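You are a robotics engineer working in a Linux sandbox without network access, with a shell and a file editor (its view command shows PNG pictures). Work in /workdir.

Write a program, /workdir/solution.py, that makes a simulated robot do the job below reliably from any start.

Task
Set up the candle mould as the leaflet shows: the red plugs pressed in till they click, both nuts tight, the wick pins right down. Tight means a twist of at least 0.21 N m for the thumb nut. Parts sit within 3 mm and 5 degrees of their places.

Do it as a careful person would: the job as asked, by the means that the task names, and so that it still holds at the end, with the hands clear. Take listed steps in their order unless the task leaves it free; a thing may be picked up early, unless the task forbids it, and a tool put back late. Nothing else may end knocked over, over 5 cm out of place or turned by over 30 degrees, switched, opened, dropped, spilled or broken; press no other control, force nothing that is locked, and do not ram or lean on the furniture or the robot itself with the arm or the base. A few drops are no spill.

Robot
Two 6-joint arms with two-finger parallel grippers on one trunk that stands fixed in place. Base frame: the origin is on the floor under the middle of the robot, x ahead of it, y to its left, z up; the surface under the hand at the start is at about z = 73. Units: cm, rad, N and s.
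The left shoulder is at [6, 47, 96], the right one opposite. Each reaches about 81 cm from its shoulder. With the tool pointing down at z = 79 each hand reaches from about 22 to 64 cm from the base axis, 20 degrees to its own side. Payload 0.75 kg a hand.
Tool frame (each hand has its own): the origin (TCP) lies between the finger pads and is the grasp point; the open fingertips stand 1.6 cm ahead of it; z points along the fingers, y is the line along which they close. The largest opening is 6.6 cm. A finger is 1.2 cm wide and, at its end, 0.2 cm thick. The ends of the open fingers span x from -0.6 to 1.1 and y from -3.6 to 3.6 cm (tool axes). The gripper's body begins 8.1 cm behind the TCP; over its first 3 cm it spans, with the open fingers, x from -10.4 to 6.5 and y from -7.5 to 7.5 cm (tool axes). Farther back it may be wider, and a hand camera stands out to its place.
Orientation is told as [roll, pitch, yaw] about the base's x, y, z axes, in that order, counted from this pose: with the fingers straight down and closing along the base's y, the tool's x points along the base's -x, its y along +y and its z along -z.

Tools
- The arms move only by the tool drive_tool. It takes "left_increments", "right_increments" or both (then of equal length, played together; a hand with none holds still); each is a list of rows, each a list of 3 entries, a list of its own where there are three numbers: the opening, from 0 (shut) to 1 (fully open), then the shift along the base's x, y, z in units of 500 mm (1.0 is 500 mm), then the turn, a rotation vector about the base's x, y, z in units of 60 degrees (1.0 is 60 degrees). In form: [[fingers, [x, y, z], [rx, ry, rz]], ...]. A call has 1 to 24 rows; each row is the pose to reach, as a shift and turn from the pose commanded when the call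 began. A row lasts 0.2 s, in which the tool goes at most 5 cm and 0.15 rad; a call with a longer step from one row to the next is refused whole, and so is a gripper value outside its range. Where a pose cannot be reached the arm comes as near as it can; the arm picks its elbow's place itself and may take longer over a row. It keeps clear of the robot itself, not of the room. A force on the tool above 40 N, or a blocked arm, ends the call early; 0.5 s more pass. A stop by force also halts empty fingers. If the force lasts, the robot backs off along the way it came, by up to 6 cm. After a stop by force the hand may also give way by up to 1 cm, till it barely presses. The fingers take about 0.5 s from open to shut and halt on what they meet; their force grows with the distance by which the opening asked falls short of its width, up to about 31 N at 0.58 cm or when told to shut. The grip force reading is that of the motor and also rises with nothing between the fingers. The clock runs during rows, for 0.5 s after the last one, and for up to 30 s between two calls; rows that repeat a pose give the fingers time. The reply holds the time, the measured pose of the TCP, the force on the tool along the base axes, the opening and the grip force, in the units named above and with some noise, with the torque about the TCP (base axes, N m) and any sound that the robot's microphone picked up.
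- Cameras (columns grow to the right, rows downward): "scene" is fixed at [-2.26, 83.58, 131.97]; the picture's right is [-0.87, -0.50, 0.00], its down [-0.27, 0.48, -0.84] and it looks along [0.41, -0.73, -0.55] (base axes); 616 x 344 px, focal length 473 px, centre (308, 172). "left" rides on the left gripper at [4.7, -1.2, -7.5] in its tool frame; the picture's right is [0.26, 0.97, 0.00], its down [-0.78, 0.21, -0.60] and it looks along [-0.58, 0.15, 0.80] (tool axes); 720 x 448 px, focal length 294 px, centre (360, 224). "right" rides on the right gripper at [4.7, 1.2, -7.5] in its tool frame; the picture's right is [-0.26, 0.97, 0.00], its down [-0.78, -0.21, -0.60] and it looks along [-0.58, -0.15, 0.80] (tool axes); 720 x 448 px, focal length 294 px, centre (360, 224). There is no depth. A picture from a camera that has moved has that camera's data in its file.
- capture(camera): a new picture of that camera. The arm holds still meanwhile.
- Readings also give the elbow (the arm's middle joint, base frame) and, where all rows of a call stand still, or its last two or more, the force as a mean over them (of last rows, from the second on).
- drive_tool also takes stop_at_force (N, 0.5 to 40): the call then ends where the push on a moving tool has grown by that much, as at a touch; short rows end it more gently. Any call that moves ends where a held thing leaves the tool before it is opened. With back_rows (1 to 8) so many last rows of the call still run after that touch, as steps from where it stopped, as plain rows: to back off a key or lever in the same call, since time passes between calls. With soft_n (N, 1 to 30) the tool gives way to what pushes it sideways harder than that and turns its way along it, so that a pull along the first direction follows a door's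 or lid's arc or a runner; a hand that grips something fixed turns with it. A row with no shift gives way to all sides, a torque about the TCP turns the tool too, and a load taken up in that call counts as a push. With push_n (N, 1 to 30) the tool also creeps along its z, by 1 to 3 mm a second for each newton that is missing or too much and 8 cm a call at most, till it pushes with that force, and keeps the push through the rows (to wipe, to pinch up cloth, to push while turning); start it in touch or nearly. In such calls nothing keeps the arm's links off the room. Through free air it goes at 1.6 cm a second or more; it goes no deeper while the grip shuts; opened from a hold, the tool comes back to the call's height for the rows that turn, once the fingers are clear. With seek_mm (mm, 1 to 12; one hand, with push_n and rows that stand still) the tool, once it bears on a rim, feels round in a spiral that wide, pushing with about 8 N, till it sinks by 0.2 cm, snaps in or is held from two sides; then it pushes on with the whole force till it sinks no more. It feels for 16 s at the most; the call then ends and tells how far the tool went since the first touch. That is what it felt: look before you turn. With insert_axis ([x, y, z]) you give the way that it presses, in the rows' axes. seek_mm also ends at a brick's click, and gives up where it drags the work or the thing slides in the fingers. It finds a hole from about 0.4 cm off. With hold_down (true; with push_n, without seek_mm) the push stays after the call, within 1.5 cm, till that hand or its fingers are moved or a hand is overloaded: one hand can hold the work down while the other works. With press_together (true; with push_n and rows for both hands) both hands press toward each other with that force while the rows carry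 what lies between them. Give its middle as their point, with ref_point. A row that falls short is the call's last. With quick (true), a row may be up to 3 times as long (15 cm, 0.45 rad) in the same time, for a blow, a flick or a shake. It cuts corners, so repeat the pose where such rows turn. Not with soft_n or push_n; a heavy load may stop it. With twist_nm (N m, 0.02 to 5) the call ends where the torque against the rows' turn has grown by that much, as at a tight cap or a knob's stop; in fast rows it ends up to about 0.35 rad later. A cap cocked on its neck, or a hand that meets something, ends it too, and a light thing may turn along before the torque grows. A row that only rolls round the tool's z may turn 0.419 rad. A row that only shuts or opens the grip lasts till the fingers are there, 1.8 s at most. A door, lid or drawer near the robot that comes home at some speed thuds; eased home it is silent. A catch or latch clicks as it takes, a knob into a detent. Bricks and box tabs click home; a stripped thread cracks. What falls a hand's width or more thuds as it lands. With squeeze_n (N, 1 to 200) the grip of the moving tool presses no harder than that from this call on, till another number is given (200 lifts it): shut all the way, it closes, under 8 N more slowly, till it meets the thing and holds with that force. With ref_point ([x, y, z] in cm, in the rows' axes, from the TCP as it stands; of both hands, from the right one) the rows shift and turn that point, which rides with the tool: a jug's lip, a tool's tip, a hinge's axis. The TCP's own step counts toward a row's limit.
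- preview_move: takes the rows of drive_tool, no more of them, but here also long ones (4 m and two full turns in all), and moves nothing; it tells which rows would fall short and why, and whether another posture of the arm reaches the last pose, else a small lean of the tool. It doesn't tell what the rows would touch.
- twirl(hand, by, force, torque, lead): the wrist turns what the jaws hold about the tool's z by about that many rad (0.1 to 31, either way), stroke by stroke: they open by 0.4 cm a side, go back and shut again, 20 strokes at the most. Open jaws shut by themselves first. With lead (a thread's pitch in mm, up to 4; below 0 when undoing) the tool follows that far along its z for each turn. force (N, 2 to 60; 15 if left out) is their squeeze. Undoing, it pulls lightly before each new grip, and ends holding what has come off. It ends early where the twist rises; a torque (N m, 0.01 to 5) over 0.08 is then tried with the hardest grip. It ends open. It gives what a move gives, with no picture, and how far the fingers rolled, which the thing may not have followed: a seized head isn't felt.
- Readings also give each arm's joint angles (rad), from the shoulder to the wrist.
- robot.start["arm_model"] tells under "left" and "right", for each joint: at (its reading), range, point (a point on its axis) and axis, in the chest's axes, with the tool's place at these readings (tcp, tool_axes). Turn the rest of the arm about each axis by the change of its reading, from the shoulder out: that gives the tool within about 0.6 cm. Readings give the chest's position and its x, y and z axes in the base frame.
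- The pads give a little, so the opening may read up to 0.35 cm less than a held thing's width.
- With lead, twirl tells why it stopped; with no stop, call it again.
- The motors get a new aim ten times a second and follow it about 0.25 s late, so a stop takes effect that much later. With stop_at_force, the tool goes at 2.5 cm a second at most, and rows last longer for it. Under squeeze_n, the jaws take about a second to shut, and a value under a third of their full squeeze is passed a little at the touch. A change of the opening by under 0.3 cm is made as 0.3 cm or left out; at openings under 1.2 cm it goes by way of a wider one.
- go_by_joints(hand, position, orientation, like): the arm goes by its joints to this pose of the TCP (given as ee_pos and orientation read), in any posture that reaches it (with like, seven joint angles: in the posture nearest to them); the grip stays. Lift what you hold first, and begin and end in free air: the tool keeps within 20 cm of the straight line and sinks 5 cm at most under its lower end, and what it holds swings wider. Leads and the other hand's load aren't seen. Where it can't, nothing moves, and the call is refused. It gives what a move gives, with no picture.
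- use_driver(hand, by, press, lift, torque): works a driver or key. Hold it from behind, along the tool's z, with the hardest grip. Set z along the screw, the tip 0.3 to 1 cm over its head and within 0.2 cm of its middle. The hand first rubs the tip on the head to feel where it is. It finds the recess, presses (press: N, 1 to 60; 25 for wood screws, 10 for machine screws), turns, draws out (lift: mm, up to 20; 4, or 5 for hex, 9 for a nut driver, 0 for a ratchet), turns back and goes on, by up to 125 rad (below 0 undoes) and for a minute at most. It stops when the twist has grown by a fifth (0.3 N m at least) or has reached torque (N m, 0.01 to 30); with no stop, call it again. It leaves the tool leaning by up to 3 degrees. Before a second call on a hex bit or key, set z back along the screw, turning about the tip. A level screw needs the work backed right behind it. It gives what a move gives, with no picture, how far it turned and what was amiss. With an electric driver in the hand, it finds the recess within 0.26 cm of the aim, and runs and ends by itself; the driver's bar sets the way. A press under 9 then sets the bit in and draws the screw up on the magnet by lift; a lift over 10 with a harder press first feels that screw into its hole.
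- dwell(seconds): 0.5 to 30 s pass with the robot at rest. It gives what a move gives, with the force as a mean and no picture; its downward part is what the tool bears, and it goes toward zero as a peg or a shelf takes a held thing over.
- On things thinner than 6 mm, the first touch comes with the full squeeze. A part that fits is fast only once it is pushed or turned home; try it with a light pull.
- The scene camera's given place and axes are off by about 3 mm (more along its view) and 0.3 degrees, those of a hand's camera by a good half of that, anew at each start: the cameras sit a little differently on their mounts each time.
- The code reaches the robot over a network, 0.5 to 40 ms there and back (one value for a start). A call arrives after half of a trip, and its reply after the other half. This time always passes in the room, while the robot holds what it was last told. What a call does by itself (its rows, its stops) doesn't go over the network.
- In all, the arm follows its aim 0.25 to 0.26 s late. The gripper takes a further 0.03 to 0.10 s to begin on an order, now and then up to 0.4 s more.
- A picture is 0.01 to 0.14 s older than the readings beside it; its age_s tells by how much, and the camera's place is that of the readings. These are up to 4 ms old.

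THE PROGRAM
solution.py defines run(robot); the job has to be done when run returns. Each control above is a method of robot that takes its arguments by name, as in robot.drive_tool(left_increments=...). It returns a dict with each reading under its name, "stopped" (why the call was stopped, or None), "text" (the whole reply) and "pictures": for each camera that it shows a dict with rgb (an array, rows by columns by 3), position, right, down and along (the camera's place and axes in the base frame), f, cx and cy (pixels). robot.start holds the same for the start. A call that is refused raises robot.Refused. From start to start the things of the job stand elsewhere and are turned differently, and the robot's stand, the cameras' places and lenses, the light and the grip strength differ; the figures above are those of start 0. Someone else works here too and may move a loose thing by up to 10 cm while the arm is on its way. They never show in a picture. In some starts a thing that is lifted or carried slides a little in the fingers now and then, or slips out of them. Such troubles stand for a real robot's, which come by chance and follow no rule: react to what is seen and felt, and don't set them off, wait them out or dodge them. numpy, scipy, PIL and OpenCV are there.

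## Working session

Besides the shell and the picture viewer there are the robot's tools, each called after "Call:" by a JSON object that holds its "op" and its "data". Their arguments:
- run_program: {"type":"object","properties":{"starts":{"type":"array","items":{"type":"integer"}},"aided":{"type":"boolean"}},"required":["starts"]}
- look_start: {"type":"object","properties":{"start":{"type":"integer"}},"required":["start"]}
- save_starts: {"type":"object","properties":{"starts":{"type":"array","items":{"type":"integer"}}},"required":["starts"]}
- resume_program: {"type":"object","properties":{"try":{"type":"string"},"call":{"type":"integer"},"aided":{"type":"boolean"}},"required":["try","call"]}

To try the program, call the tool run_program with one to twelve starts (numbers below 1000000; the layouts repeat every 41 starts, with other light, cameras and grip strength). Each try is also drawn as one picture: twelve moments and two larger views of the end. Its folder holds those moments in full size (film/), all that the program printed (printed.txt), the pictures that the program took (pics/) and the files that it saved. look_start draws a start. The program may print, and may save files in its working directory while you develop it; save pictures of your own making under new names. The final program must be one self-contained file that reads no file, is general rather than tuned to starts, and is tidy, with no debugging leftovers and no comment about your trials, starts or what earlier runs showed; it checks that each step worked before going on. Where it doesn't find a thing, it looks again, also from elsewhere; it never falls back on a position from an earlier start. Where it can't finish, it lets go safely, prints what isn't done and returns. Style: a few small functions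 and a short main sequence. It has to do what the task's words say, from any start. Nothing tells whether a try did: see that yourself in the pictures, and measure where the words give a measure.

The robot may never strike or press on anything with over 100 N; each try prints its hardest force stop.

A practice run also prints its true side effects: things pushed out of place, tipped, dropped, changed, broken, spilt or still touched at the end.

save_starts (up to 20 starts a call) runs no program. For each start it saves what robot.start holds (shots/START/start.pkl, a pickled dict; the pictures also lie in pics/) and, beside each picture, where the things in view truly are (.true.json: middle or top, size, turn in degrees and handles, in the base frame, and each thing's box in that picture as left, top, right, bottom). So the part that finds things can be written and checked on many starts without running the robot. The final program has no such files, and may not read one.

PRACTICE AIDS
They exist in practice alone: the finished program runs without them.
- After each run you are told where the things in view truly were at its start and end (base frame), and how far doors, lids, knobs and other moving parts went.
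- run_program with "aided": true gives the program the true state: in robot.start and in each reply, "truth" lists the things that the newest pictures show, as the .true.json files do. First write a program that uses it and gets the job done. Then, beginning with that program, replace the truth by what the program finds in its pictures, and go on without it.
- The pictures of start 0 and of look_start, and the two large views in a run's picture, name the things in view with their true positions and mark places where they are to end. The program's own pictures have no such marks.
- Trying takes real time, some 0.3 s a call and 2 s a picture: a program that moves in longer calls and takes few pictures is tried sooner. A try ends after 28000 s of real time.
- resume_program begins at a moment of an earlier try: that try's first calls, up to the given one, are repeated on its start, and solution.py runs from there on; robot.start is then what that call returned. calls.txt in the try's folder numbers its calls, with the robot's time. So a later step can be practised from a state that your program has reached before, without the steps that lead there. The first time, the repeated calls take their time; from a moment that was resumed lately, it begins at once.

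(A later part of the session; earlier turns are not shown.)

```bash
cd /workdir; ls; wc -l src/*.py dev/*.py; cat src/a_geo.py
```

```text
dev
mont.py
pics
runs
shots
solution.py
src
start0
stats.py
v
   236 src/a_geo.py
   158 src/b_see.py
   288 src/c_arm.py
   239 src/d_bench.py
   179 src/e_plan.py
   158 src/f_job.py
    72 dev/ba.py
   112 dev/cal.py
  1258 dev/core.py
    19 dev/ds.py
    16 dev/fake.py
    41 dev/fing.py
    16 dev/fr.py
    17 dev/fr2.py
    19 dev/fr3.py
    53 dev/harness.py
    23 dev/kerr.py
    28 dev/kerr2.py
    26 dev/kin.py
     8 dev/lg.py
    30 dev/lib0.py
    35 dev/lib1.py
    52 dev/plan.py
    11 dev/sheet.py
    24 dev/t1.py
    16 dev/t2.py
    17 dev/t3.py
     5 dev/t4.py
    16 dev/t5.py
    14 dev/t6.py
    20 dev/t7.py
    18 dev/t8.py
    26 dev/t9.py
  3250 total
"""Sets up the candle mould: plugs, tubes, pan, bar, nuts and pins, in the leaflet's order.

Lengths are in cm, angles in rad, and poses are 4 x 4 matrices. The work frame has its origin
on the table under the middle of the mould's base, y along the base and z up. Each arm
calibrates itself from what its camera sees of the base, and all parts are found and measured
by fitting their outlines to the pictures.
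"""
from dataclasses import dataclass
from itertools import chain

import cv2
import numpy as np
from numpy.linalg import inv, norm
from scipy.ndimage import gaussian_filter1d, maximum_filter
from scipy.spatial import ConvexHull
from scipy.spatial.transform import Rotation

DEG = np.pi / 180
UP = np.array([0.0, 0.0, 1.0])
TABLE_HEIGHT = 73.0
RANDOM = np.random.default_rng(0)


class Trouble(Exception):
    """A step could not be done."""


# ---------------------------------------------------------------- poses

def pose(shift=(0, 0, 0), turn=(0, 0, 0)):
    T = np.eye(4)
    T[:3, :3] = cv2.Rodrigues(np.array(turn, float))[0]
    T[:3, 3] = shift
    return T


def about(axis, angle):
    return pose(turn=np.eye(3)[axis] * angle)


def nudge(x):
    return pose(x[:3], x[3:])


def swing(T):
    """The rotation vector of a pose."""
    return Rotation.from_matrix(T[:3, :3]).as_rotvec()


def offset(T):
    """The shift and the rotation vector of a pose: the inverse of nudge."""
    return np.r_[T[:3, 3], swing(T)]


def apply(T, points):
    return np.asarray(points) @ T[:3, :3].T + T[:3, 3]


def heading(T):
    return np.arctan2(T[1, 0], T[0, 0])


def flat(x, y, z=0.0, yaw=0.0):
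    return pose((x, y, z), UP * yaw)


def spread(*sigmas):
    return np.diag(np.square(np.concatenate([np.ravel(s) for s in sigmas])))


DOWN = np.diag([-1.0, 1.0, -1.0, 1.0])


def pointing(yaw, tilt):
    """The tool's attitude with the fingers leaning from straight down toward the heading yaw."""
    return about(2, yaw) @ about(1, -tilt) @ DOWN


# ---------------------------------------------------------------- shapes

ANY, DARK, BRIGHT = (0, 0, 0), (0.6, 0.6, 0.5), (-0.6, -0.6, -0.5)
RED, GREEN = (-0.4, 0.9, 0.3), (0.9, 0.1, 0.3)


def box(x, y, z):
    return np.array([(a, b, c) for a in x for b in y for c in z], float)


def drum(radius, z, y=0.0):
    a = np.arange(10) * np.pi / 5
    return np.array([(radius * np.cos(t), y + radius * np.sin(t), h) for t in a for h in z])


def faces(corners):
    """The planes that bound a convex solid, repeated to a fixed number."""
    planes = ConvexHull(corners).equations
    _, first = np.unique(planes.round(4), axis=0, return_index=True)
    return np.resize(planes[first], (16, 4))


def edge(points, along, outward, tone):
    """Rows of an outline: a point, its tangent, its outward direction and the tone inside."""
    return np.hstack(np.broadcast_arrays(points, along, outward, np.array(tone, float)))


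def ring(radius, z, count, tone=ANY, y=0.0):
    a = (np.arange(count) + 0.5) * 2 * np.pi / count
    out = np.stack([np.cos(a), np.sin(a), 0 * a], 1)
    return edge(out * radius + (0, y, z), np.cross(UP, out), out, tone)


def line(a, b, count, outward, tone=ANY):
    a, b = np.array(a, float), np.array(b, float)
    steps = (np.arange(count)[:, None] + 0.5) / count
    return edge(a + steps * (b - a), (b - a) / norm(b - a), outward, tone)


def oblong(x, y, z, count, tone=ANY):
    sides = [line((s * x, -y, z), (s * x, y, z), count, (s, 0, 0), tone) for s in (-1, 1)]
    ends = [line((-x, s * y, z), (x, s * y, z), 6, (0, s, 0), tone) for s in (-1, 1)]
    return np.vstack(sides + ends)


class Shape:
    """Convex solids, the sharp edges on them, and upright rods (y, radius, foot, top, tone)."""

    def __init__(self, solids, edges, rods=()):
        self.solids = solids
        self.faces = np.array([faces(s) for s in solids])
        self.edges = np.vstack(edges)
        self.rods = rods

    def outline(self, eye):
        rows = [self.edges]
        for y, radius, foot, top, tone in self.rods:
            toward = np.arctan2(eye[1] - y, eye[0])
            half = np.arccos(min(1.0, radius / np.hypot(eye[0], eye[1] - y)))
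            for a in (toward - half, toward + half):
                out = np.array([np.cos(a), np.sin(a), 0])
                at = out * radius + (0, y, 0)
                rows.append(line(at + UP * foot, at + UP * top, 3 + int(top - foot), out, tone))
        return np.vstack(rows)

    def placed(self, T):
        return self.faces @ inv(T)


HOLES = (-7.5, -2.5, 2.5, 7.5)
POSTS = (-11.8, 11.8)
POST_TOP = 15.2

BASE = Shape(
    [box((-3.75, 3.75), (-13.5, 13.5), (0, 2))] + [drum(0.4, (2, POST_TOP), y) for y in POSTS],
    [oblong(3.75, 13.5, 2, 24)] + [ring(1.25, 2, 14, DARK, y) for y in HOLES],
    [(y, 0.4, 2.3, POST_TOP - 0.2, ANY) for y in POSTS])
PLUG = Shape(
    [drum(1.2, (0, 0.8)), drum(2, (0.8, 1.43)), drum(1.45, (1.43, 2.35))],
    [ring(2, 1.43, 32), ring(2, 0.8, 32), ring(1.27, 2.35, 20)])
TUBE = Shape([drum(1.75, (0, 8.5))], [ring(1.53, 8.5, 32, DARK), ring(1.75, 8.5, 32), ring(1.75, 0, 24)],
             [(0, 1.75, 0.3, 8.2, ANY)])
PAN = Shape(
    [box((-2.6, 2.6), (-13.5, 13.5), (0, 0.33))]
    + [box((s * 2.45, s * 2.6), (-13.5, 13.5), (0, 1.4)) for s in (-1, 1)]
    + [box((-2.6, 2.6), (y - 0.08, y + 0.08), (0, 1.4)) for y in (-13.42, -10.4, 10.4, 13.42)],
    [oblong(2.6, 13.5, 1.4, 24)] + [ring(1.35, 0.33, 14, ANY, y) for y in HOLES]
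    + [ring(0.5, 0.33, 10, ANY, y) for y in POSTS])
BAR = Shape(
    [box((-1, 1), (-13.5, 13.5), (0, 1.2))],
    [oblong(1, 13.5, 1.2, 24, DARK), oblong(1, 13.5, 0, 24, DARK)] + [ring(0.27, 1.2, 6, ANY, y) for y in HOLES]
    + [ring(0.48, 1.2, 10, ANY, y) for y in POSTS])
NUT = Shape([drum(1.5, (0, 1.5))], [ring(1.5, 1.5, 32), ring(1.5, 0, 24), ring(0.38, 1.5, 12, DARK)],
            [(0, 1.5, 0.2, 1.3, ANY)])
PIN = Shape([drum(0.2, (0, 11.13)), drum(0.7, (11.13, 13))], [ring(0.6, 12.9, 12, GREEN), ring(0.7, 11.13, 12, GREEN)],
            [(0, 0.7, 11.3, 12.7, GREEN), (0, 0.2, 0.2, 10.9, ANY)])
BLOCK = Shape([box((-1.68, 1.68), (-6.9, 6.9), (0, 5.5))], [oblong(1.68, 6.9, 5.5, 12), oblong(1.68, 6.9, 0, 12, DARK)])
BOARD = np.array([(0, -21, 0.64), (0, 21, 0.64), (14.9, 21, 26.6), (14.9, -21, 26.6)])
LEAFLET = Shape([np.vstack([BOARD, box((0, 19), (-21, 21), (0,))])],
                [line(a, b, 24, a + b - 2 * BOARD.mean(0)) for a, b in zip(BOARD, np.roll(BOARD, 1, 0))])

TIP = np.array([0.5, 0.0, 1.52])
FINGER = [np.vstack([box((-0.03, 1.02), (-0.06, 0.3), (1.52,)), box((-2.3, 1.8), (0.4, 2.4), (-4.5,))]),
          np.vstack([box((-2.3, 3.2), (0.4, 3.9), (-4.6, -6)), box((-2.7, 2.7), (0.4, 3.9), (-8.1,))])]
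BODY = [box((-2.7, 3.0), (-7.5, 7.5), (-8.1, -11.5)), box((-3.5, 3.5), (-3.5, 3.5), (-11, -22)),
        box((-10.4, 0), (-2.3, 2.3), (-9.5, -14.5))]
FINGER_FACES = np.array([faces(corners) for corners in FINGER])
BODY_FACES = np.array([faces(corners) for corners in BODY])


def finger_poses(width):
    return [np.diag([1, s, 1, 1]) @ pose((0, width / 2, 0)) for s in (-1, 1)]


def hand_faces(width):
    return np.vstack([BODY_FACES] + [FINGER_FACES @ inv(T) for T in finger_poses(width)])


def fingertips(width):
    """The outline of the fingertips as the hand's own camera sees it."""
    edges = []
    for s, T in zip((-1, 1), finger_poses(width)):
        far, near, back, outer, heel = apply(T, [(-0.02, -0.06, 1.51), (1, -0.06, 1.5), (-0.73, 0.13, -0.5),
                                                 (0.91, 0.31, 1.5), (1.3, 1.05, -0.35)])
        edges += [line(far, near, 8, (0, -s, 1), DARK), line(far, back, 8, (-1, -s, 0), DARK),
                  line(outer, heel, 8, (1, s, 1), DARK)]
    return Shape(BODY, edges)


def skin(solids, spacing):
    """Points all over the surfaces of these solids."""
    points = []
    for corners in solids:
        for a, b, c in corners[ConvexHull(corners).simplices]:
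            n = int(max(norm(a - b), norm(b - c), norm(c - a)) / spacing * 1.5) + 1
            points += [a + (i * (b - a) + j * (c - a)) / n for i in range(n + 1) for j in range(n + 1 - i)]
    points = np.vstack([*solids, points])
    return points[np.unique(np.rint(points / spacing), axis=0, return_index=True)[1]]


def distances(points, solids):
    """For each solid, how far the nearest of the points stays outside it."""
    centre = (points.min(0) + points.max(0)) / 2
    gaps = (solids @ np.r_[centre, 1]).max(1) - norm(points - centre, axis=1).max()
    near = solids[gaps < 3].astype(np.float32)
    gaps[gaps < 3] = (near[..., :3] @ points.T.astype(np.float32) + near[..., 3:]).max(1).min(1)
    return gaps


def hidden(points, eye, solids, margin):
    """Which points lie behind or within one of the solids, grown by the margin."""
    at = solids[..., :3] @ points.T + solids[..., 3:] - margin
    rate = solids[..., :3] @ (eye - points).T
    with np.errstate(divide="ignore", invalid="ignore"):
        crossing = -at / rate
    enter = np.where(rate < 0, crossing, 0).max(1)
    leave = np.where(rate >= 0, crossing, 1).min(1)
    return (np.maximum(enter, 0) < np.minimum(leave, 1)).any(0)
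```

```bash
cd /workdir; cat src/b_see.py; cat src/c_arm.py
```

```text
# ---------------------------------------------------------------- seeing

class View:
    """A picture, the pose of its camera, the solids of the hand that stand in its way, and the arm's joint angles."""

    def __init__(self, picture, camera, screens, joints=None):
        self.rgb = picture["rgb"]
        self.image = cv2.GaussianBlur(self.rgb.astype(np.float32) / 255, (0, 0), 0.7)
        self.focal = picture["f"]
        self.centre = np.array([picture["cx"], picture["cy"]]) - 0.5
        self.camera = camera
        self.screens = screens
        self.joints = joints

    def project(self, points):
        local = apply(inv(self.camera), points)
        return local[..., :2] / np.maximum(local[..., 2:], 1e-3) * self.focal + self.centre

    def sample(self, pixels):
        return cv2.remap(self.image, pixels.astype(np.float32), None, cv2.INTER_LINEAR,
                         borderMode=cv2.BORDER_REPLICATE)

    def shows(self, points, solids=()):
        """Which points are within the picture and clear of the robot and of these solids."""
        pixels = self.project(points)
        seen = ((pixels > 4) & (pixels < np.array(self.rgb.shape[1::-1]) - 5)).all(1)
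        screens = np.vstack([self.screens @ inv(self.camera), *solids])
        seen[seen] = ~hidden(points[seen], self.camera[:3, 3], screens, 0.1)
        return seen


def probe(view, shape, T, solids, reach):
    """For each visible point of an outline: how its image moves across the edge with the pose,
    and how strong an edge the picture has at each half pixel within reach of it."""
    eye = apply(inv(T), view.camera[:3, 3])
    rows = shape.outline(eye)
    rows = rows[~hidden(rows[:, :3], eye, shape.faces, -0.03)]
    rows = rows[view.shows(apply(T, rows[:, :3]), solids)]
    steps = np.arange(-2 * reach - 1, 2 * reach + 2) / 2
    if not len(rows):
        return np.zeros((0, 6)), np.zeros((0, len(steps) - 2))
    points, along, outward, tone = np.split(rows, 4, axis=1)
    pixels = view.project(apply(T, points))
    moves = np.stack([view.project(apply(T, points + 1e-4 * e)) - pixels for e in np.eye(3)], 2) / 1e-4
    tangent = np.einsum("nij,nj->ni", moves, along)
    tangent /= norm(tangent, axis=1, keepdims=True) + 1e-9
    normal = tangent[:, ::-1] * (1, -1)
    slope = np.einsum("ni,nij->nj", normal, moves)
    sign = np.sign((slope * outward).sum(1, keepdims=True))
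    normal, slope = normal * sign, slope * sign
    across = pixels[:, None] + normal[:, None] * steps[:, None]
    colours = sum(view.sample(across + s * tangent[:, None]) for s in (-1, 0, 1)) / 3
    change = colours[:, 2:] - colours[:, :-2]
    strength = np.where(tone.any(1, keepdims=True), np.einsum("nkc,nc->nk", change, tone), norm(change, axis=2))
    return np.hstack([slope, np.cross(points, slope)]), np.maximum(strength, 0)


def probe_all(views, *rest):
    return [np.vstack(block) for block in zip(*(probe(view, *rest) for view in views))]


def nearest_edges(strength, reach):
    """The distance in pixels to the likeliest edge of each profile, and how far to trust it."""
    left, mid, right = strength[:, :-2], strength[:, 1:-1], strength[:, 2:]
    steps = (np.arange(mid.shape[1]) - mid.shape[1] // 2) / 2
    peaks = mid * ((mid >= right) & (mid > left))
    best = np.argmax(np.sqrt(peaks) * np.exp(-0.7 * (steps / reach) ** 2), 1)
    a, b, c, peak = (v[np.arange(len(best)), best] for v in (left, mid, right, peaks))
    return steps[best] + 0.25 * np.clip((a - c) / (a - 2 * b + c - 1e-9), -2, 2), np.minimum(peak / 0.035, 1) ** 2


def search(views, shape, T, doubt, solids):
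    """Narrows a wide doubt about a pose by trying random poses against the pictures' edges."""
    x, scatter = np.zeros(6), doubt
    for _ in range(6):
        slopes, _ = probe_all(views, shape, T @ nudge(x), solids, 1)
        width = np.sqrt(((slopes @ scatter) * slopes).sum(1).mean()) if len(slopes) else 0
        if width < 1.2:
            break
        reach = int(min(3 * width + 2, 60))
        slopes, strength = probe_all(views, shape, T @ nudge(x), solids, reach)
        strength = gaussian_filter1d(strength / (strength + 0.04), width / 3, axis=1)
        tries = RANDOM.multivariate_normal(np.zeros(6), scatter, 2500, check_valid="ignore")
        tries[0] = 0
        cells = np.clip(np.rint(2 * (tries @ slopes.T + reach)), 0, 4 * reach).astype(int)
        score = strength[np.arange(len(slopes)), cells].mean(1)
        score -= 0.002 * (((x + tries) @ inv(doubt)) * (x + tries)).sum(1)
        elite = tries[np.argsort(-score)[:40]]
        x = x + elite[0]
        scatter = 0.7 * (elite - elite[0]).T @ (elite - elite[0]) / len(elite)
    return x


@dataclass
class Fit:
    pose: np.ndarray
    match: float            # the share of the visible outline that lies on edges of the pictures
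    count: int              # how many points of the outline are visible
    weight: np.ndarray      # what the pictures alone tell about the pose: normal matrix ...
    pull: np.ndarray        # ... and right-hand side


def fit(views, shape, T, doubt, solids=()):
    """The pose near T (doubt: its covariance, in its own axes) at which the outline fits the views."""
    x = search(views, shape, T, doubt, solids)
    for reach in (4, 3, 2, 2):
        slopes, strength = probe_all(views, shape, T @ nudge(x), solids, reach)
        gaps, trust = nearest_edges(strength, reach)
        step = np.zeros(6)
        for _ in range(4):
            weights = trust / (1 + ((gaps - slopes @ step) / (0.3 * reach)) ** 2)
            weight, pull = slopes.T @ (slopes * weights[:, None]), slopes.T @ (weights * gaps)
            step = np.linalg.solve(weight + inv(doubt), pull - inv(doubt) @ x)
        x = x + step
    match = (np.sqrt(trust) * (abs(gaps - slopes @ step) < 1)).sum() / max(len(gaps), 1)
    return Fit(T @ nudge(x), match, len(gaps), weight, pull - weight @ step)


CELL = 0.15


def edge_map(views, corner, size, z):
    """The edges of the views laid onto the plane at height z, as doubled directions, and averaged."""
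    x, y = np.meshgrid(*(corner[k] + CELL * np.arange(int(size[k] / CELL)) for k in (0, 1)), indexing="ij")
    points = np.stack([x, y, np.full_like(x, z)], -1)
    total, cover = np.zeros(x.shape + (2,), np.float32), np.full(x.shape, 0.5, np.float32)
    for view in views:
        rough = points[::6, ::6]
        seen = view.shows(rough.reshape(-1, 3)).reshape(rough.shape[:2]).astype(np.uint8)
        if not seen.any():
            continue
        seen = cv2.resize(cv2.erode(seen, None), None, fx=6, fy=6, interpolation=cv2.INTER_NEAREST)
        seen = seen[:len(x), :x.shape[1]]
        image = view.sample(view.project(points))
        gx, gy = cv2.Sobel(image, -1, 0, 1), cv2.Sobel(image, -1, 1, 0)
        doubled = np.dstack([(gx * gx - gy * gy).sum(2), 2 * (gx * gy).sum(2)])
        total += doubled * (seen / (np.hypot(*doubled.transpose(2, 0, 1)) + 0.15))[..., None]
        cover += seen
    return total / cover[..., None]


def candidates(views, shape, z, corner, size, yaws, count, blur=1.0):
    """Scores and poses at which the shape's edges near height z best match the views, best first."""
    edges = cv2.GaussianBlur(edge_map(views, corner, size, z), (0, 0), blur)
    rows = shape.edges[abs(shape.edges[:, 2] - z) < 1.15]
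    half = int(norm(rows[:, :2], axis=1).max() / CELL) + 2
    scores = []
    for yaw in yaws:
        cells = np.rint(apply(about(2, yaw), rows[:, :3])[:, :2] / CELL).astype(int) + half
        angle = 2 * (np.arctan2(rows[:, 7], rows[:, 6]) + yaw)
        stencil = np.zeros((2, 2 * half + 1, 2 * half + 1), np.float32)
        np.add.at(stencil, (slice(None), *cells.T), [np.cos(angle), np.sin(angle)])
        scores.append(sum(cv2.filter2D(edges[..., k], -1, stencil[k], borderType=cv2.BORDER_CONSTANT) for k in (0, 1)))
    best, turn = np.max(scores, 0) / len(rows), np.argmax(scores, 0)
    peaks = sorted(zip(*np.nonzero((best == maximum_filter(best, 15)) & (best > 0.02))), key=lambda p: -best[p])
    return [(best[p], flat(*(corner + CELL * np.array(p)), 0, yaws[turn[p]])) for p in peaks[:count]]


# ---------------------------------------------------------------- arms

UPPER_ARM = np.array([5.955, 0.0, 30.0])
FOREARM, HAND = 30.0, 19.98
LIMITS = np.array([(-3, 3), (-1.75, 1.2), (0.36, 3), (-3, 3), (0.18, 2.16), (-3, 3)])
RESERVE = np.array([0.1, 0.07, 0.2, 0.1, 0.08, 0.1])       # what a plan leaves of them


def links(q):
    """The poses of the elbow, the wrist and the tool, from the shoulder."""
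    elbow = about(2, q[0]) @ about(1, q[1]) @ pose(UPPER_ARM, (0, q[2], 0))
    wrist = elbow @ pose(UP * FOREARM, UP * q[3]) @ about(1, q[4])
    return elbow, wrist, wrist @ pose(UP * HAND, UP * q[5])


def joints_for(tool):
    """The joint angles for a tool pose given from the shoulder; the elbow straightens if it is too far."""
    wrist = tool[:3, 3] - HAND * tool[:3, 2]
    upper, kink = norm(UPPER_ARM), np.arctan2(UPPER_ARM[0], UPPER_ARM[2])
    bend = np.arccos(np.clip((wrist @ wrist - upper ** 2 - FOREARM ** 2) / (2 * upper * FOREARM), -1, 1))
    waist = np.arctan2(wrist[1], wrist[0])
    lean = np.arctan2(np.hypot(*wrist[:2]), wrist[2]) - np.arctan2(FOREARM * np.sin(bend), upper + FOREARM * np.cos(bend))
    M = (about(2, waist) @ about(1, lean + bend)).T @ tool
    return np.array([waist, lean - kink, bend + kink, np.arctan2(M[1, 2], M[0, 2]),
                     np.arccos(np.clip(M[2, 2], -1, 1)), np.arctan2(M[2, 1], -M[2, 0])])


FINGER_SKIN = np.vstack([skin(FINGER[:1], 0.55), skin(FINGER[1:], 0.9)])
BODY_SKIN = skin(BODY + [box((2, 6.5), (-2.1, 2.1), (-7.3, -9.5))], 1.3)
FOREARM_BOX = box((-3, 3), (-3, 3), (-3, FOREARM + 3))
FOREARM_FACES, FOREARM_SKIN = faces(FOREARM_BOX)[None], skin([FOREARM_BOX], 3)
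FULL_WIDTH = 6.6
HAND_SKIN = np.vstack([BODY_SKIN[::3]] + [apply(T, FINGER_SKIN[::3]) for T in finger_poses(FULL_WIDTH)])
STIFFNESS = np.array([90, 210, 280, 50, 85, 35])    # N m / rad
SLACK = np.array([0.006, 0.0, 0.010, 0.004, 0.008, 0.004])     # a joint's move that surely breaks its friction


def allowed(q, reserve=0):
    """Whether the joints are within their limits and the hand is clear of the robot's stand."""
    if (q < LIMITS[:, 0] + reserve * RESERVE).any() or (q > LIMITS[:, 1] - reserve * RESERVE).any():
        return False
    x, _, z = apply(links(q)[2], HAND_SKIN).T - 0.5 * reserve
    return not ((x < 12) & (z < -13)).any()


def jacobian(q, point):
    """How a point of the tool moves, and how the tool turns, with each joint."""
    here = links(q)[2] @ pose(point)
    moved = [links(q + 1e-5 * e)[2] @ pose(point) for e in np.eye(6)]
    return np.transpose([np.r_[(T - here)[:3, 3], swing(T @ inv(here))] for T in moved]) / 1e-5


def lag(q, way):
    """How far each joint stays behind its aim when it comes from this side: by weight and by friction."""
    lever = jacobian(q, (0, 0, -10))[2]
    weight = lever * (0, 0.5, 0.3, 1.1, 0.5, 0) + (0, 4.2, 0, 0, 0, 0)
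    friction = np.array([4.5, 0.24 * abs(lever[1]), 7, 2, 2.5, 4])
    return (weight + friction * way) / 1000


def read_pose(reply, side):
    roll, pitch, yaw = reply[side + "_orientation"]
    return pose(reply[side + "_ee_pos"], UP * yaw) @ about(1, pitch) @ about(0, roll) @ DOWN


def camera_pose(picture):
    u, _, vt = np.linalg.svd(np.transpose([picture["right"], picture["down"], picture["along"]]))
    T = pose(picture["position"])
    T[:3, :3] = u @ vt
    return T


class Geometry:
    """Where an arm's tool truly is, in the work frame, for the joint angles that it reads.

    The unknown errors are the joints' zeros, the pose of the shoulder and that of the tool."""
    PRIOR = spread([2.2 * DEG] * 6, [4, 4, 0.6], [0.3 * DEG, 0.3 * DEG, 5 * DEG], [0.3] * 3, [0.3 * DEG] * 3)
    JITTER = spread([0.03] * 3, [0.07 * DEG] * 3)

    def __init__(self, shoulder):
        self.shoulder = shoulder
        self.errors = np.zeros(18)
        self.doubt = self.PRIOR
        self.sightings = []

    def root(self):
        return self.shoulder @ nudge(self.errors[6:12])

    def tool(self, q, errors=None):
        e = self.errors if errors is None else errors
        return self.shoulder @ nudge(e[6:12]) @ links(q + e[:6])[2] @ nudge(e[12:])

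    def joints(self, tool, reserve=0):
        """The readings that put the tool there, or None where the arm doesn't reach."""
        q = joints_for(inv(self.root()) @ tool @ inv(nudge(self.errors[12:]))) - self.errors[:6]
        return q if allowed(q, reserve) else None

    def sensitivity(self, q):
        """How the errors move the tool, as shifts and turns about the work frame's origin."""
        back = inv(self.tool(q))
        return np.transpose([offset(self.tool(q, self.errors + 1e-3 * e) @ back) / 1e-3 for e in np.eye(18)])

    def learn(self, q, seen, found):
        """Takes in a fit of the base, by which the tool stood at the pose seen for these readings."""
        damp = inv(np.eye(6) + found.weight @ self.JITTER)
        self.sightings.append((q, seen, self.sensitivity(q), damp @ found.weight, damp @ found.pull))
        self.solve()

    def solve(self):
        for _ in range(3):
            normal, rest = inv(self.PRIOR), -inv(self.PRIOR) @ self.errors
            for q, seen, slopes, weight, pull in self.sightings:
                miss = offset(self.tool(q) @ inv(seen))
                trust = 1 / (1 + miss @ weight @ miss / 40)
                normal = normal + trust * slopes.T @ weight @ slopes
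                rest = rest - trust * slopes.T @ (weight @ miss + pull)
            self.doubt = inv(normal)
            self.errors = self.errors + self.doubt @ rest


class Stopped(Trouble):
    """The robot ended a move early."""


class Arm:
    """One arm with its camera. Its joints are soft and stick, so each is aimed past where it is to go."""

    def __init__(self, robot, side):
        start = robot.start
        self.robot, self.side = robot, side
        self.mount = pose(np.round(np.add(start["chest position"], start["arm_model"][side]["point"][1]), 1))
        self.sign = np.sign(self.mount[1, 3])
        self.rest = joints_for(pose((23, -4 * self.sign, 8)) @ pointing(-0.2 * self.sign, 0))
        self.geometry = Geometry(pose(-UP * TABLE_HEIGHT) @ self.mount)
        self.lens = inv(read_pose(start, side)) @ camera_pose(start["pictures"][side])
        self.way = np.zeros(6)          # the side from which each joint came last
        self.trim = np.zeros(6)         # what its aim needs here beyond the usual lag
        self.opening = FULL_WIDTH
        self.held, self.grip = None, None
        self.heard = ""
        self.read(start)
        self.goal, self.aim = self.q, self.q + lag(self.q, 0)

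    def read(self, reply):
        self.reply = reply
        self.q = joints_for(inv(self.mount) @ read_pose(reply, self.side))
        self.width = reply[self.side + "_grip_width"]

    def tool(self):
        return self.geometry.tool(self.q)

    def restart(self):
        """Gives the arm an absolute aim where it stands, so that all later shifts count from a known pose."""
        T = self.mount @ links(self.q + lag(self.q, 0))[2]
        M = T @ DOWN
        angles = np.round([np.arctan2(M[2, 1], M[2, 2]), -np.arcsin(M[2, 0]), heading(M)], 3).tolist()
        told = {self.side + "_ee_pos": T[:3, 3].round(2).tolist(), self.side + "_orientation": angles}
        try:
            self.read(self.robot.go_by_joints(hand=self.side, position=told[self.side + "_ee_pos"], orientation=angles,
                                              like=self.reply[self.side + "_joint angles"]))
            self.goal, self.aim = self.q, joints_for(inv(self.mount) @ read_pose(told, self.side))
        except self.robot.Refused:
            self.goal = self.aim = self.q

    def send(self, aims, **options):
        """Plays these joint aims, one a row."""
        rows = [self.aim]
        for aim in aims:
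            step = offset(inv(links(rows[-1])[2]) @ links(aim)[2])
            count = int(max(norm(step[:3]) / 4.5, norm(step[3:]) / 0.14)) + 1
            rows += list(np.linspace(rows[-1], aim, count + 1)[1:])
        for first in range(1, len(rows), 22):
            start, increments = links(self.aim)[2], []
            for self.aim in rows[first:first + 22]:
                T = links(self.aim)[2]
                increments.append([self.opening / FULL_WIDTH, ((T - start)[:3, 3] / 50).tolist(),
                                   (swing(T @ inv(start)) / (60 * DEG)).tolist()])
            self.read(self.robot.drive_tool(**{self.side + "_increments": increments}, **options))
            self.heard += self.reply["text"].partition("heard:")[2].split("\n")[0]
            if self.reply["stopped"] or "out of reach" in self.reply["text"]:
                print("    STOP", [l for l in self.reply["text"].split("\n") if not l.startswith(("left_", "right_", "time", "chest"))])  #D
                why = self.reply["stopped"] or f"out of the {self.side} arm's reach"
                self.restart()
                raise Stopped(why)

    def follow(self, path, pace=3.5, **options):
        """Goes through these joint angles at up to pace cm a row, easing in and out."""
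        path = np.array([self.goal, *path])
        steps = np.diff(path, axis=0)
        marks = np.r_[0, np.cumsum(np.maximum(norm(steps[:, :3], axis=1) * 45, norm(steps[:, 3:], axis=1) * 28) + 1e-6)]
        count = int(marks[-1] / pace) + 2
        speeds = np.minimum(np.minimum(np.arange(count) + 1, count - np.arange(count) - 0.3), 2)
        aims = []
        for mark in marks[-1] * np.cumsum(speeds) / speeds.sum():
            leg = steps[min(np.searchsorted(marks, mark), len(steps)) - 1]
            self.way = np.where(abs(leg) > 0.001, np.sign(leg), self.way * 0.5)
            self.goal = np.array([np.interp(mark, marks, joint) for joint in path.T])
            aims.append(self.goal + lag(self.goal, self.way) + self.trim)
        self.send(aims + aims[-1:], **options)

    def glide(self, *poses, pace=1.5, **options):
        """Takes the tool along straight lines through these poses."""
        legs = [self.line(a, b) for a, b in zip([self.geometry.tool(self.goal), *poses], poses)]
        if None in legs:
            raise Trouble(f"out of the {self.side} arm's reach")
        self.follow(sum(legs, []), pace, **options)

    def settle(self, T, points, tolerance):
        """Comes down onto a pose, and again with a better aim, till these points of the tool are in place."""
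        self.glide(pose(UP * 0.7) @ T)
        above, goal = self.goal, self.geometry.joints(T)
        if goal is None:
            raise Trouble(f"out of the {self.side} arm's reach")
        run_up = goal + np.where(above < goal, -1, 1) * np.maximum(abs(above - goal), SLACK)
        for attempt in range(6):
            self.trim += (0.8 if attempt == 1 else 0.5) * (self.goal - self.q) * (attempt > 0)
            self.follow([run_up, goal], 0.8)
            miss = (apply(self.tool(), points) - apply(T, points)) * (1, 1, 0.5)
            print("      ", (miss * 10).round(1).tolist())  #D
            if norm(miss, axis=1).max() < tolerance * (1 + 0.15 * attempt):
                break

    def press(self, point, force):
        """Stays where it was sent, but bears down at a point of the tool with this force."""
        load = -force * jacobian(self.goal, point)[2] / 100 / STIFFNESS
        aim = self.goal + lag(self.goal, self.way) + self.trim + load
        self.send(list(np.linspace(self.aim, aim, 3 + int(force / 5))[1:]) + [aim])

    def open(self, width):
        self.opening = min(width, FULL_WIDTH)
        self.send([self.aim])

    def look(self):
        picture = self.robot.capture(camera=self.side)["pictures"][self.side]
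        return View(picture, self.tool() @ self.lens, hand_faces(self.width) @ self.lens, self.q)

    def solids(self):
        """The hand and the forearm where they stand."""
        forearm = self.geometry.root() @ links(self.q + self.geometry.errors[:6])[0]
        return np.vstack([hand_faces(self.width) @ inv(self.tool()), FOREARM_FACES @ inv(forearm)])

    def gaps(self, q, solids, width=None, load=True):
        """How far the arm at these angles, with what it holds, stays from each solid."""
        tool = self.geometry.tool(q)
        forearm = self.geometry.root() @ links(q + self.geometry.errors[:6])[0]
        fingers = np.vstack([apply(tool @ T, FINGER_SKIN) for T in finger_poses(self.width if width is None else width)])
        gaps = [distances(fingers, solids), distances(apply(tool, BODY_SKIN), solids) - 0.6,
                distances(apply(forearm, FOREARM_SKIN), solids) - 2]
        if self.held and load:
            gaps.append(distances(apply(tool @ self.grip, self.held.kind.skin), solids))
        return np.min(gaps, 0)

    def line(self, start, end):
        """Joint angles that take the tool straight from one pose to another, or None."""
        move = offset(inv(start) @ end)
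        count = int(max(norm(move[:3]) / 1.5, norm(move[3:]) / 0.08)) + 1
        path = [self.geometry.joints(start @ nudge(move * k / count)) for k in range(1, count + 1)]
        return None if any(q is None for q in path) else path

    def raised(self, T, height):
        """The tool's pose lifted to this height, and drawn toward the shoulder as far as that needs."""
        back = (self.geometry.root() - T)[:3, 3] * (1, 1, 0)
        for share in np.arange(0, 0.4, 0.03):
            via = pose(UP * max(0, height - T[2, 3]) + back * share) @ T
            if self.geometry.joints(via, 0.7) is not None:
                return via
        return T

    def route(self, goal, solids, lowest):
        """The lowest way to these joint angles that keeps well clear: up, across and down. Or None."""
        ends = self.tool(), self.geometry.tool(goal)
        floors = [min(self.gaps(q, solids).min() - 0.25, 0.8) for q in (self.q, goal)]
        best, best_gap = None, 0.3
        for height in np.arange(lowest, 40, 4):
            legs = [self.line(T, self.raised(T, height)) if height > T[2, 3] else [q]
                    for T, q in zip(ends, (self.q, goal))]
            if None in legs:
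                continue
            a, b = legs[0][-1], legs[1][-1]
            across = np.linspace(a, b, int(norm(b - a) / 0.04) + 2)
            gap = min(self.gaps(q, solids).min() if allowed(q) else 0 for q in across)
            if gap > best_gap and all(self.gaps(q, solids).min() > floor for leg, floor in zip(legs, floors) for q in leg):
                best, best_gap = legs[0] + legs[1][::-1] + [goal], gap
                if gap > 1.6:
                    break
        return best
```

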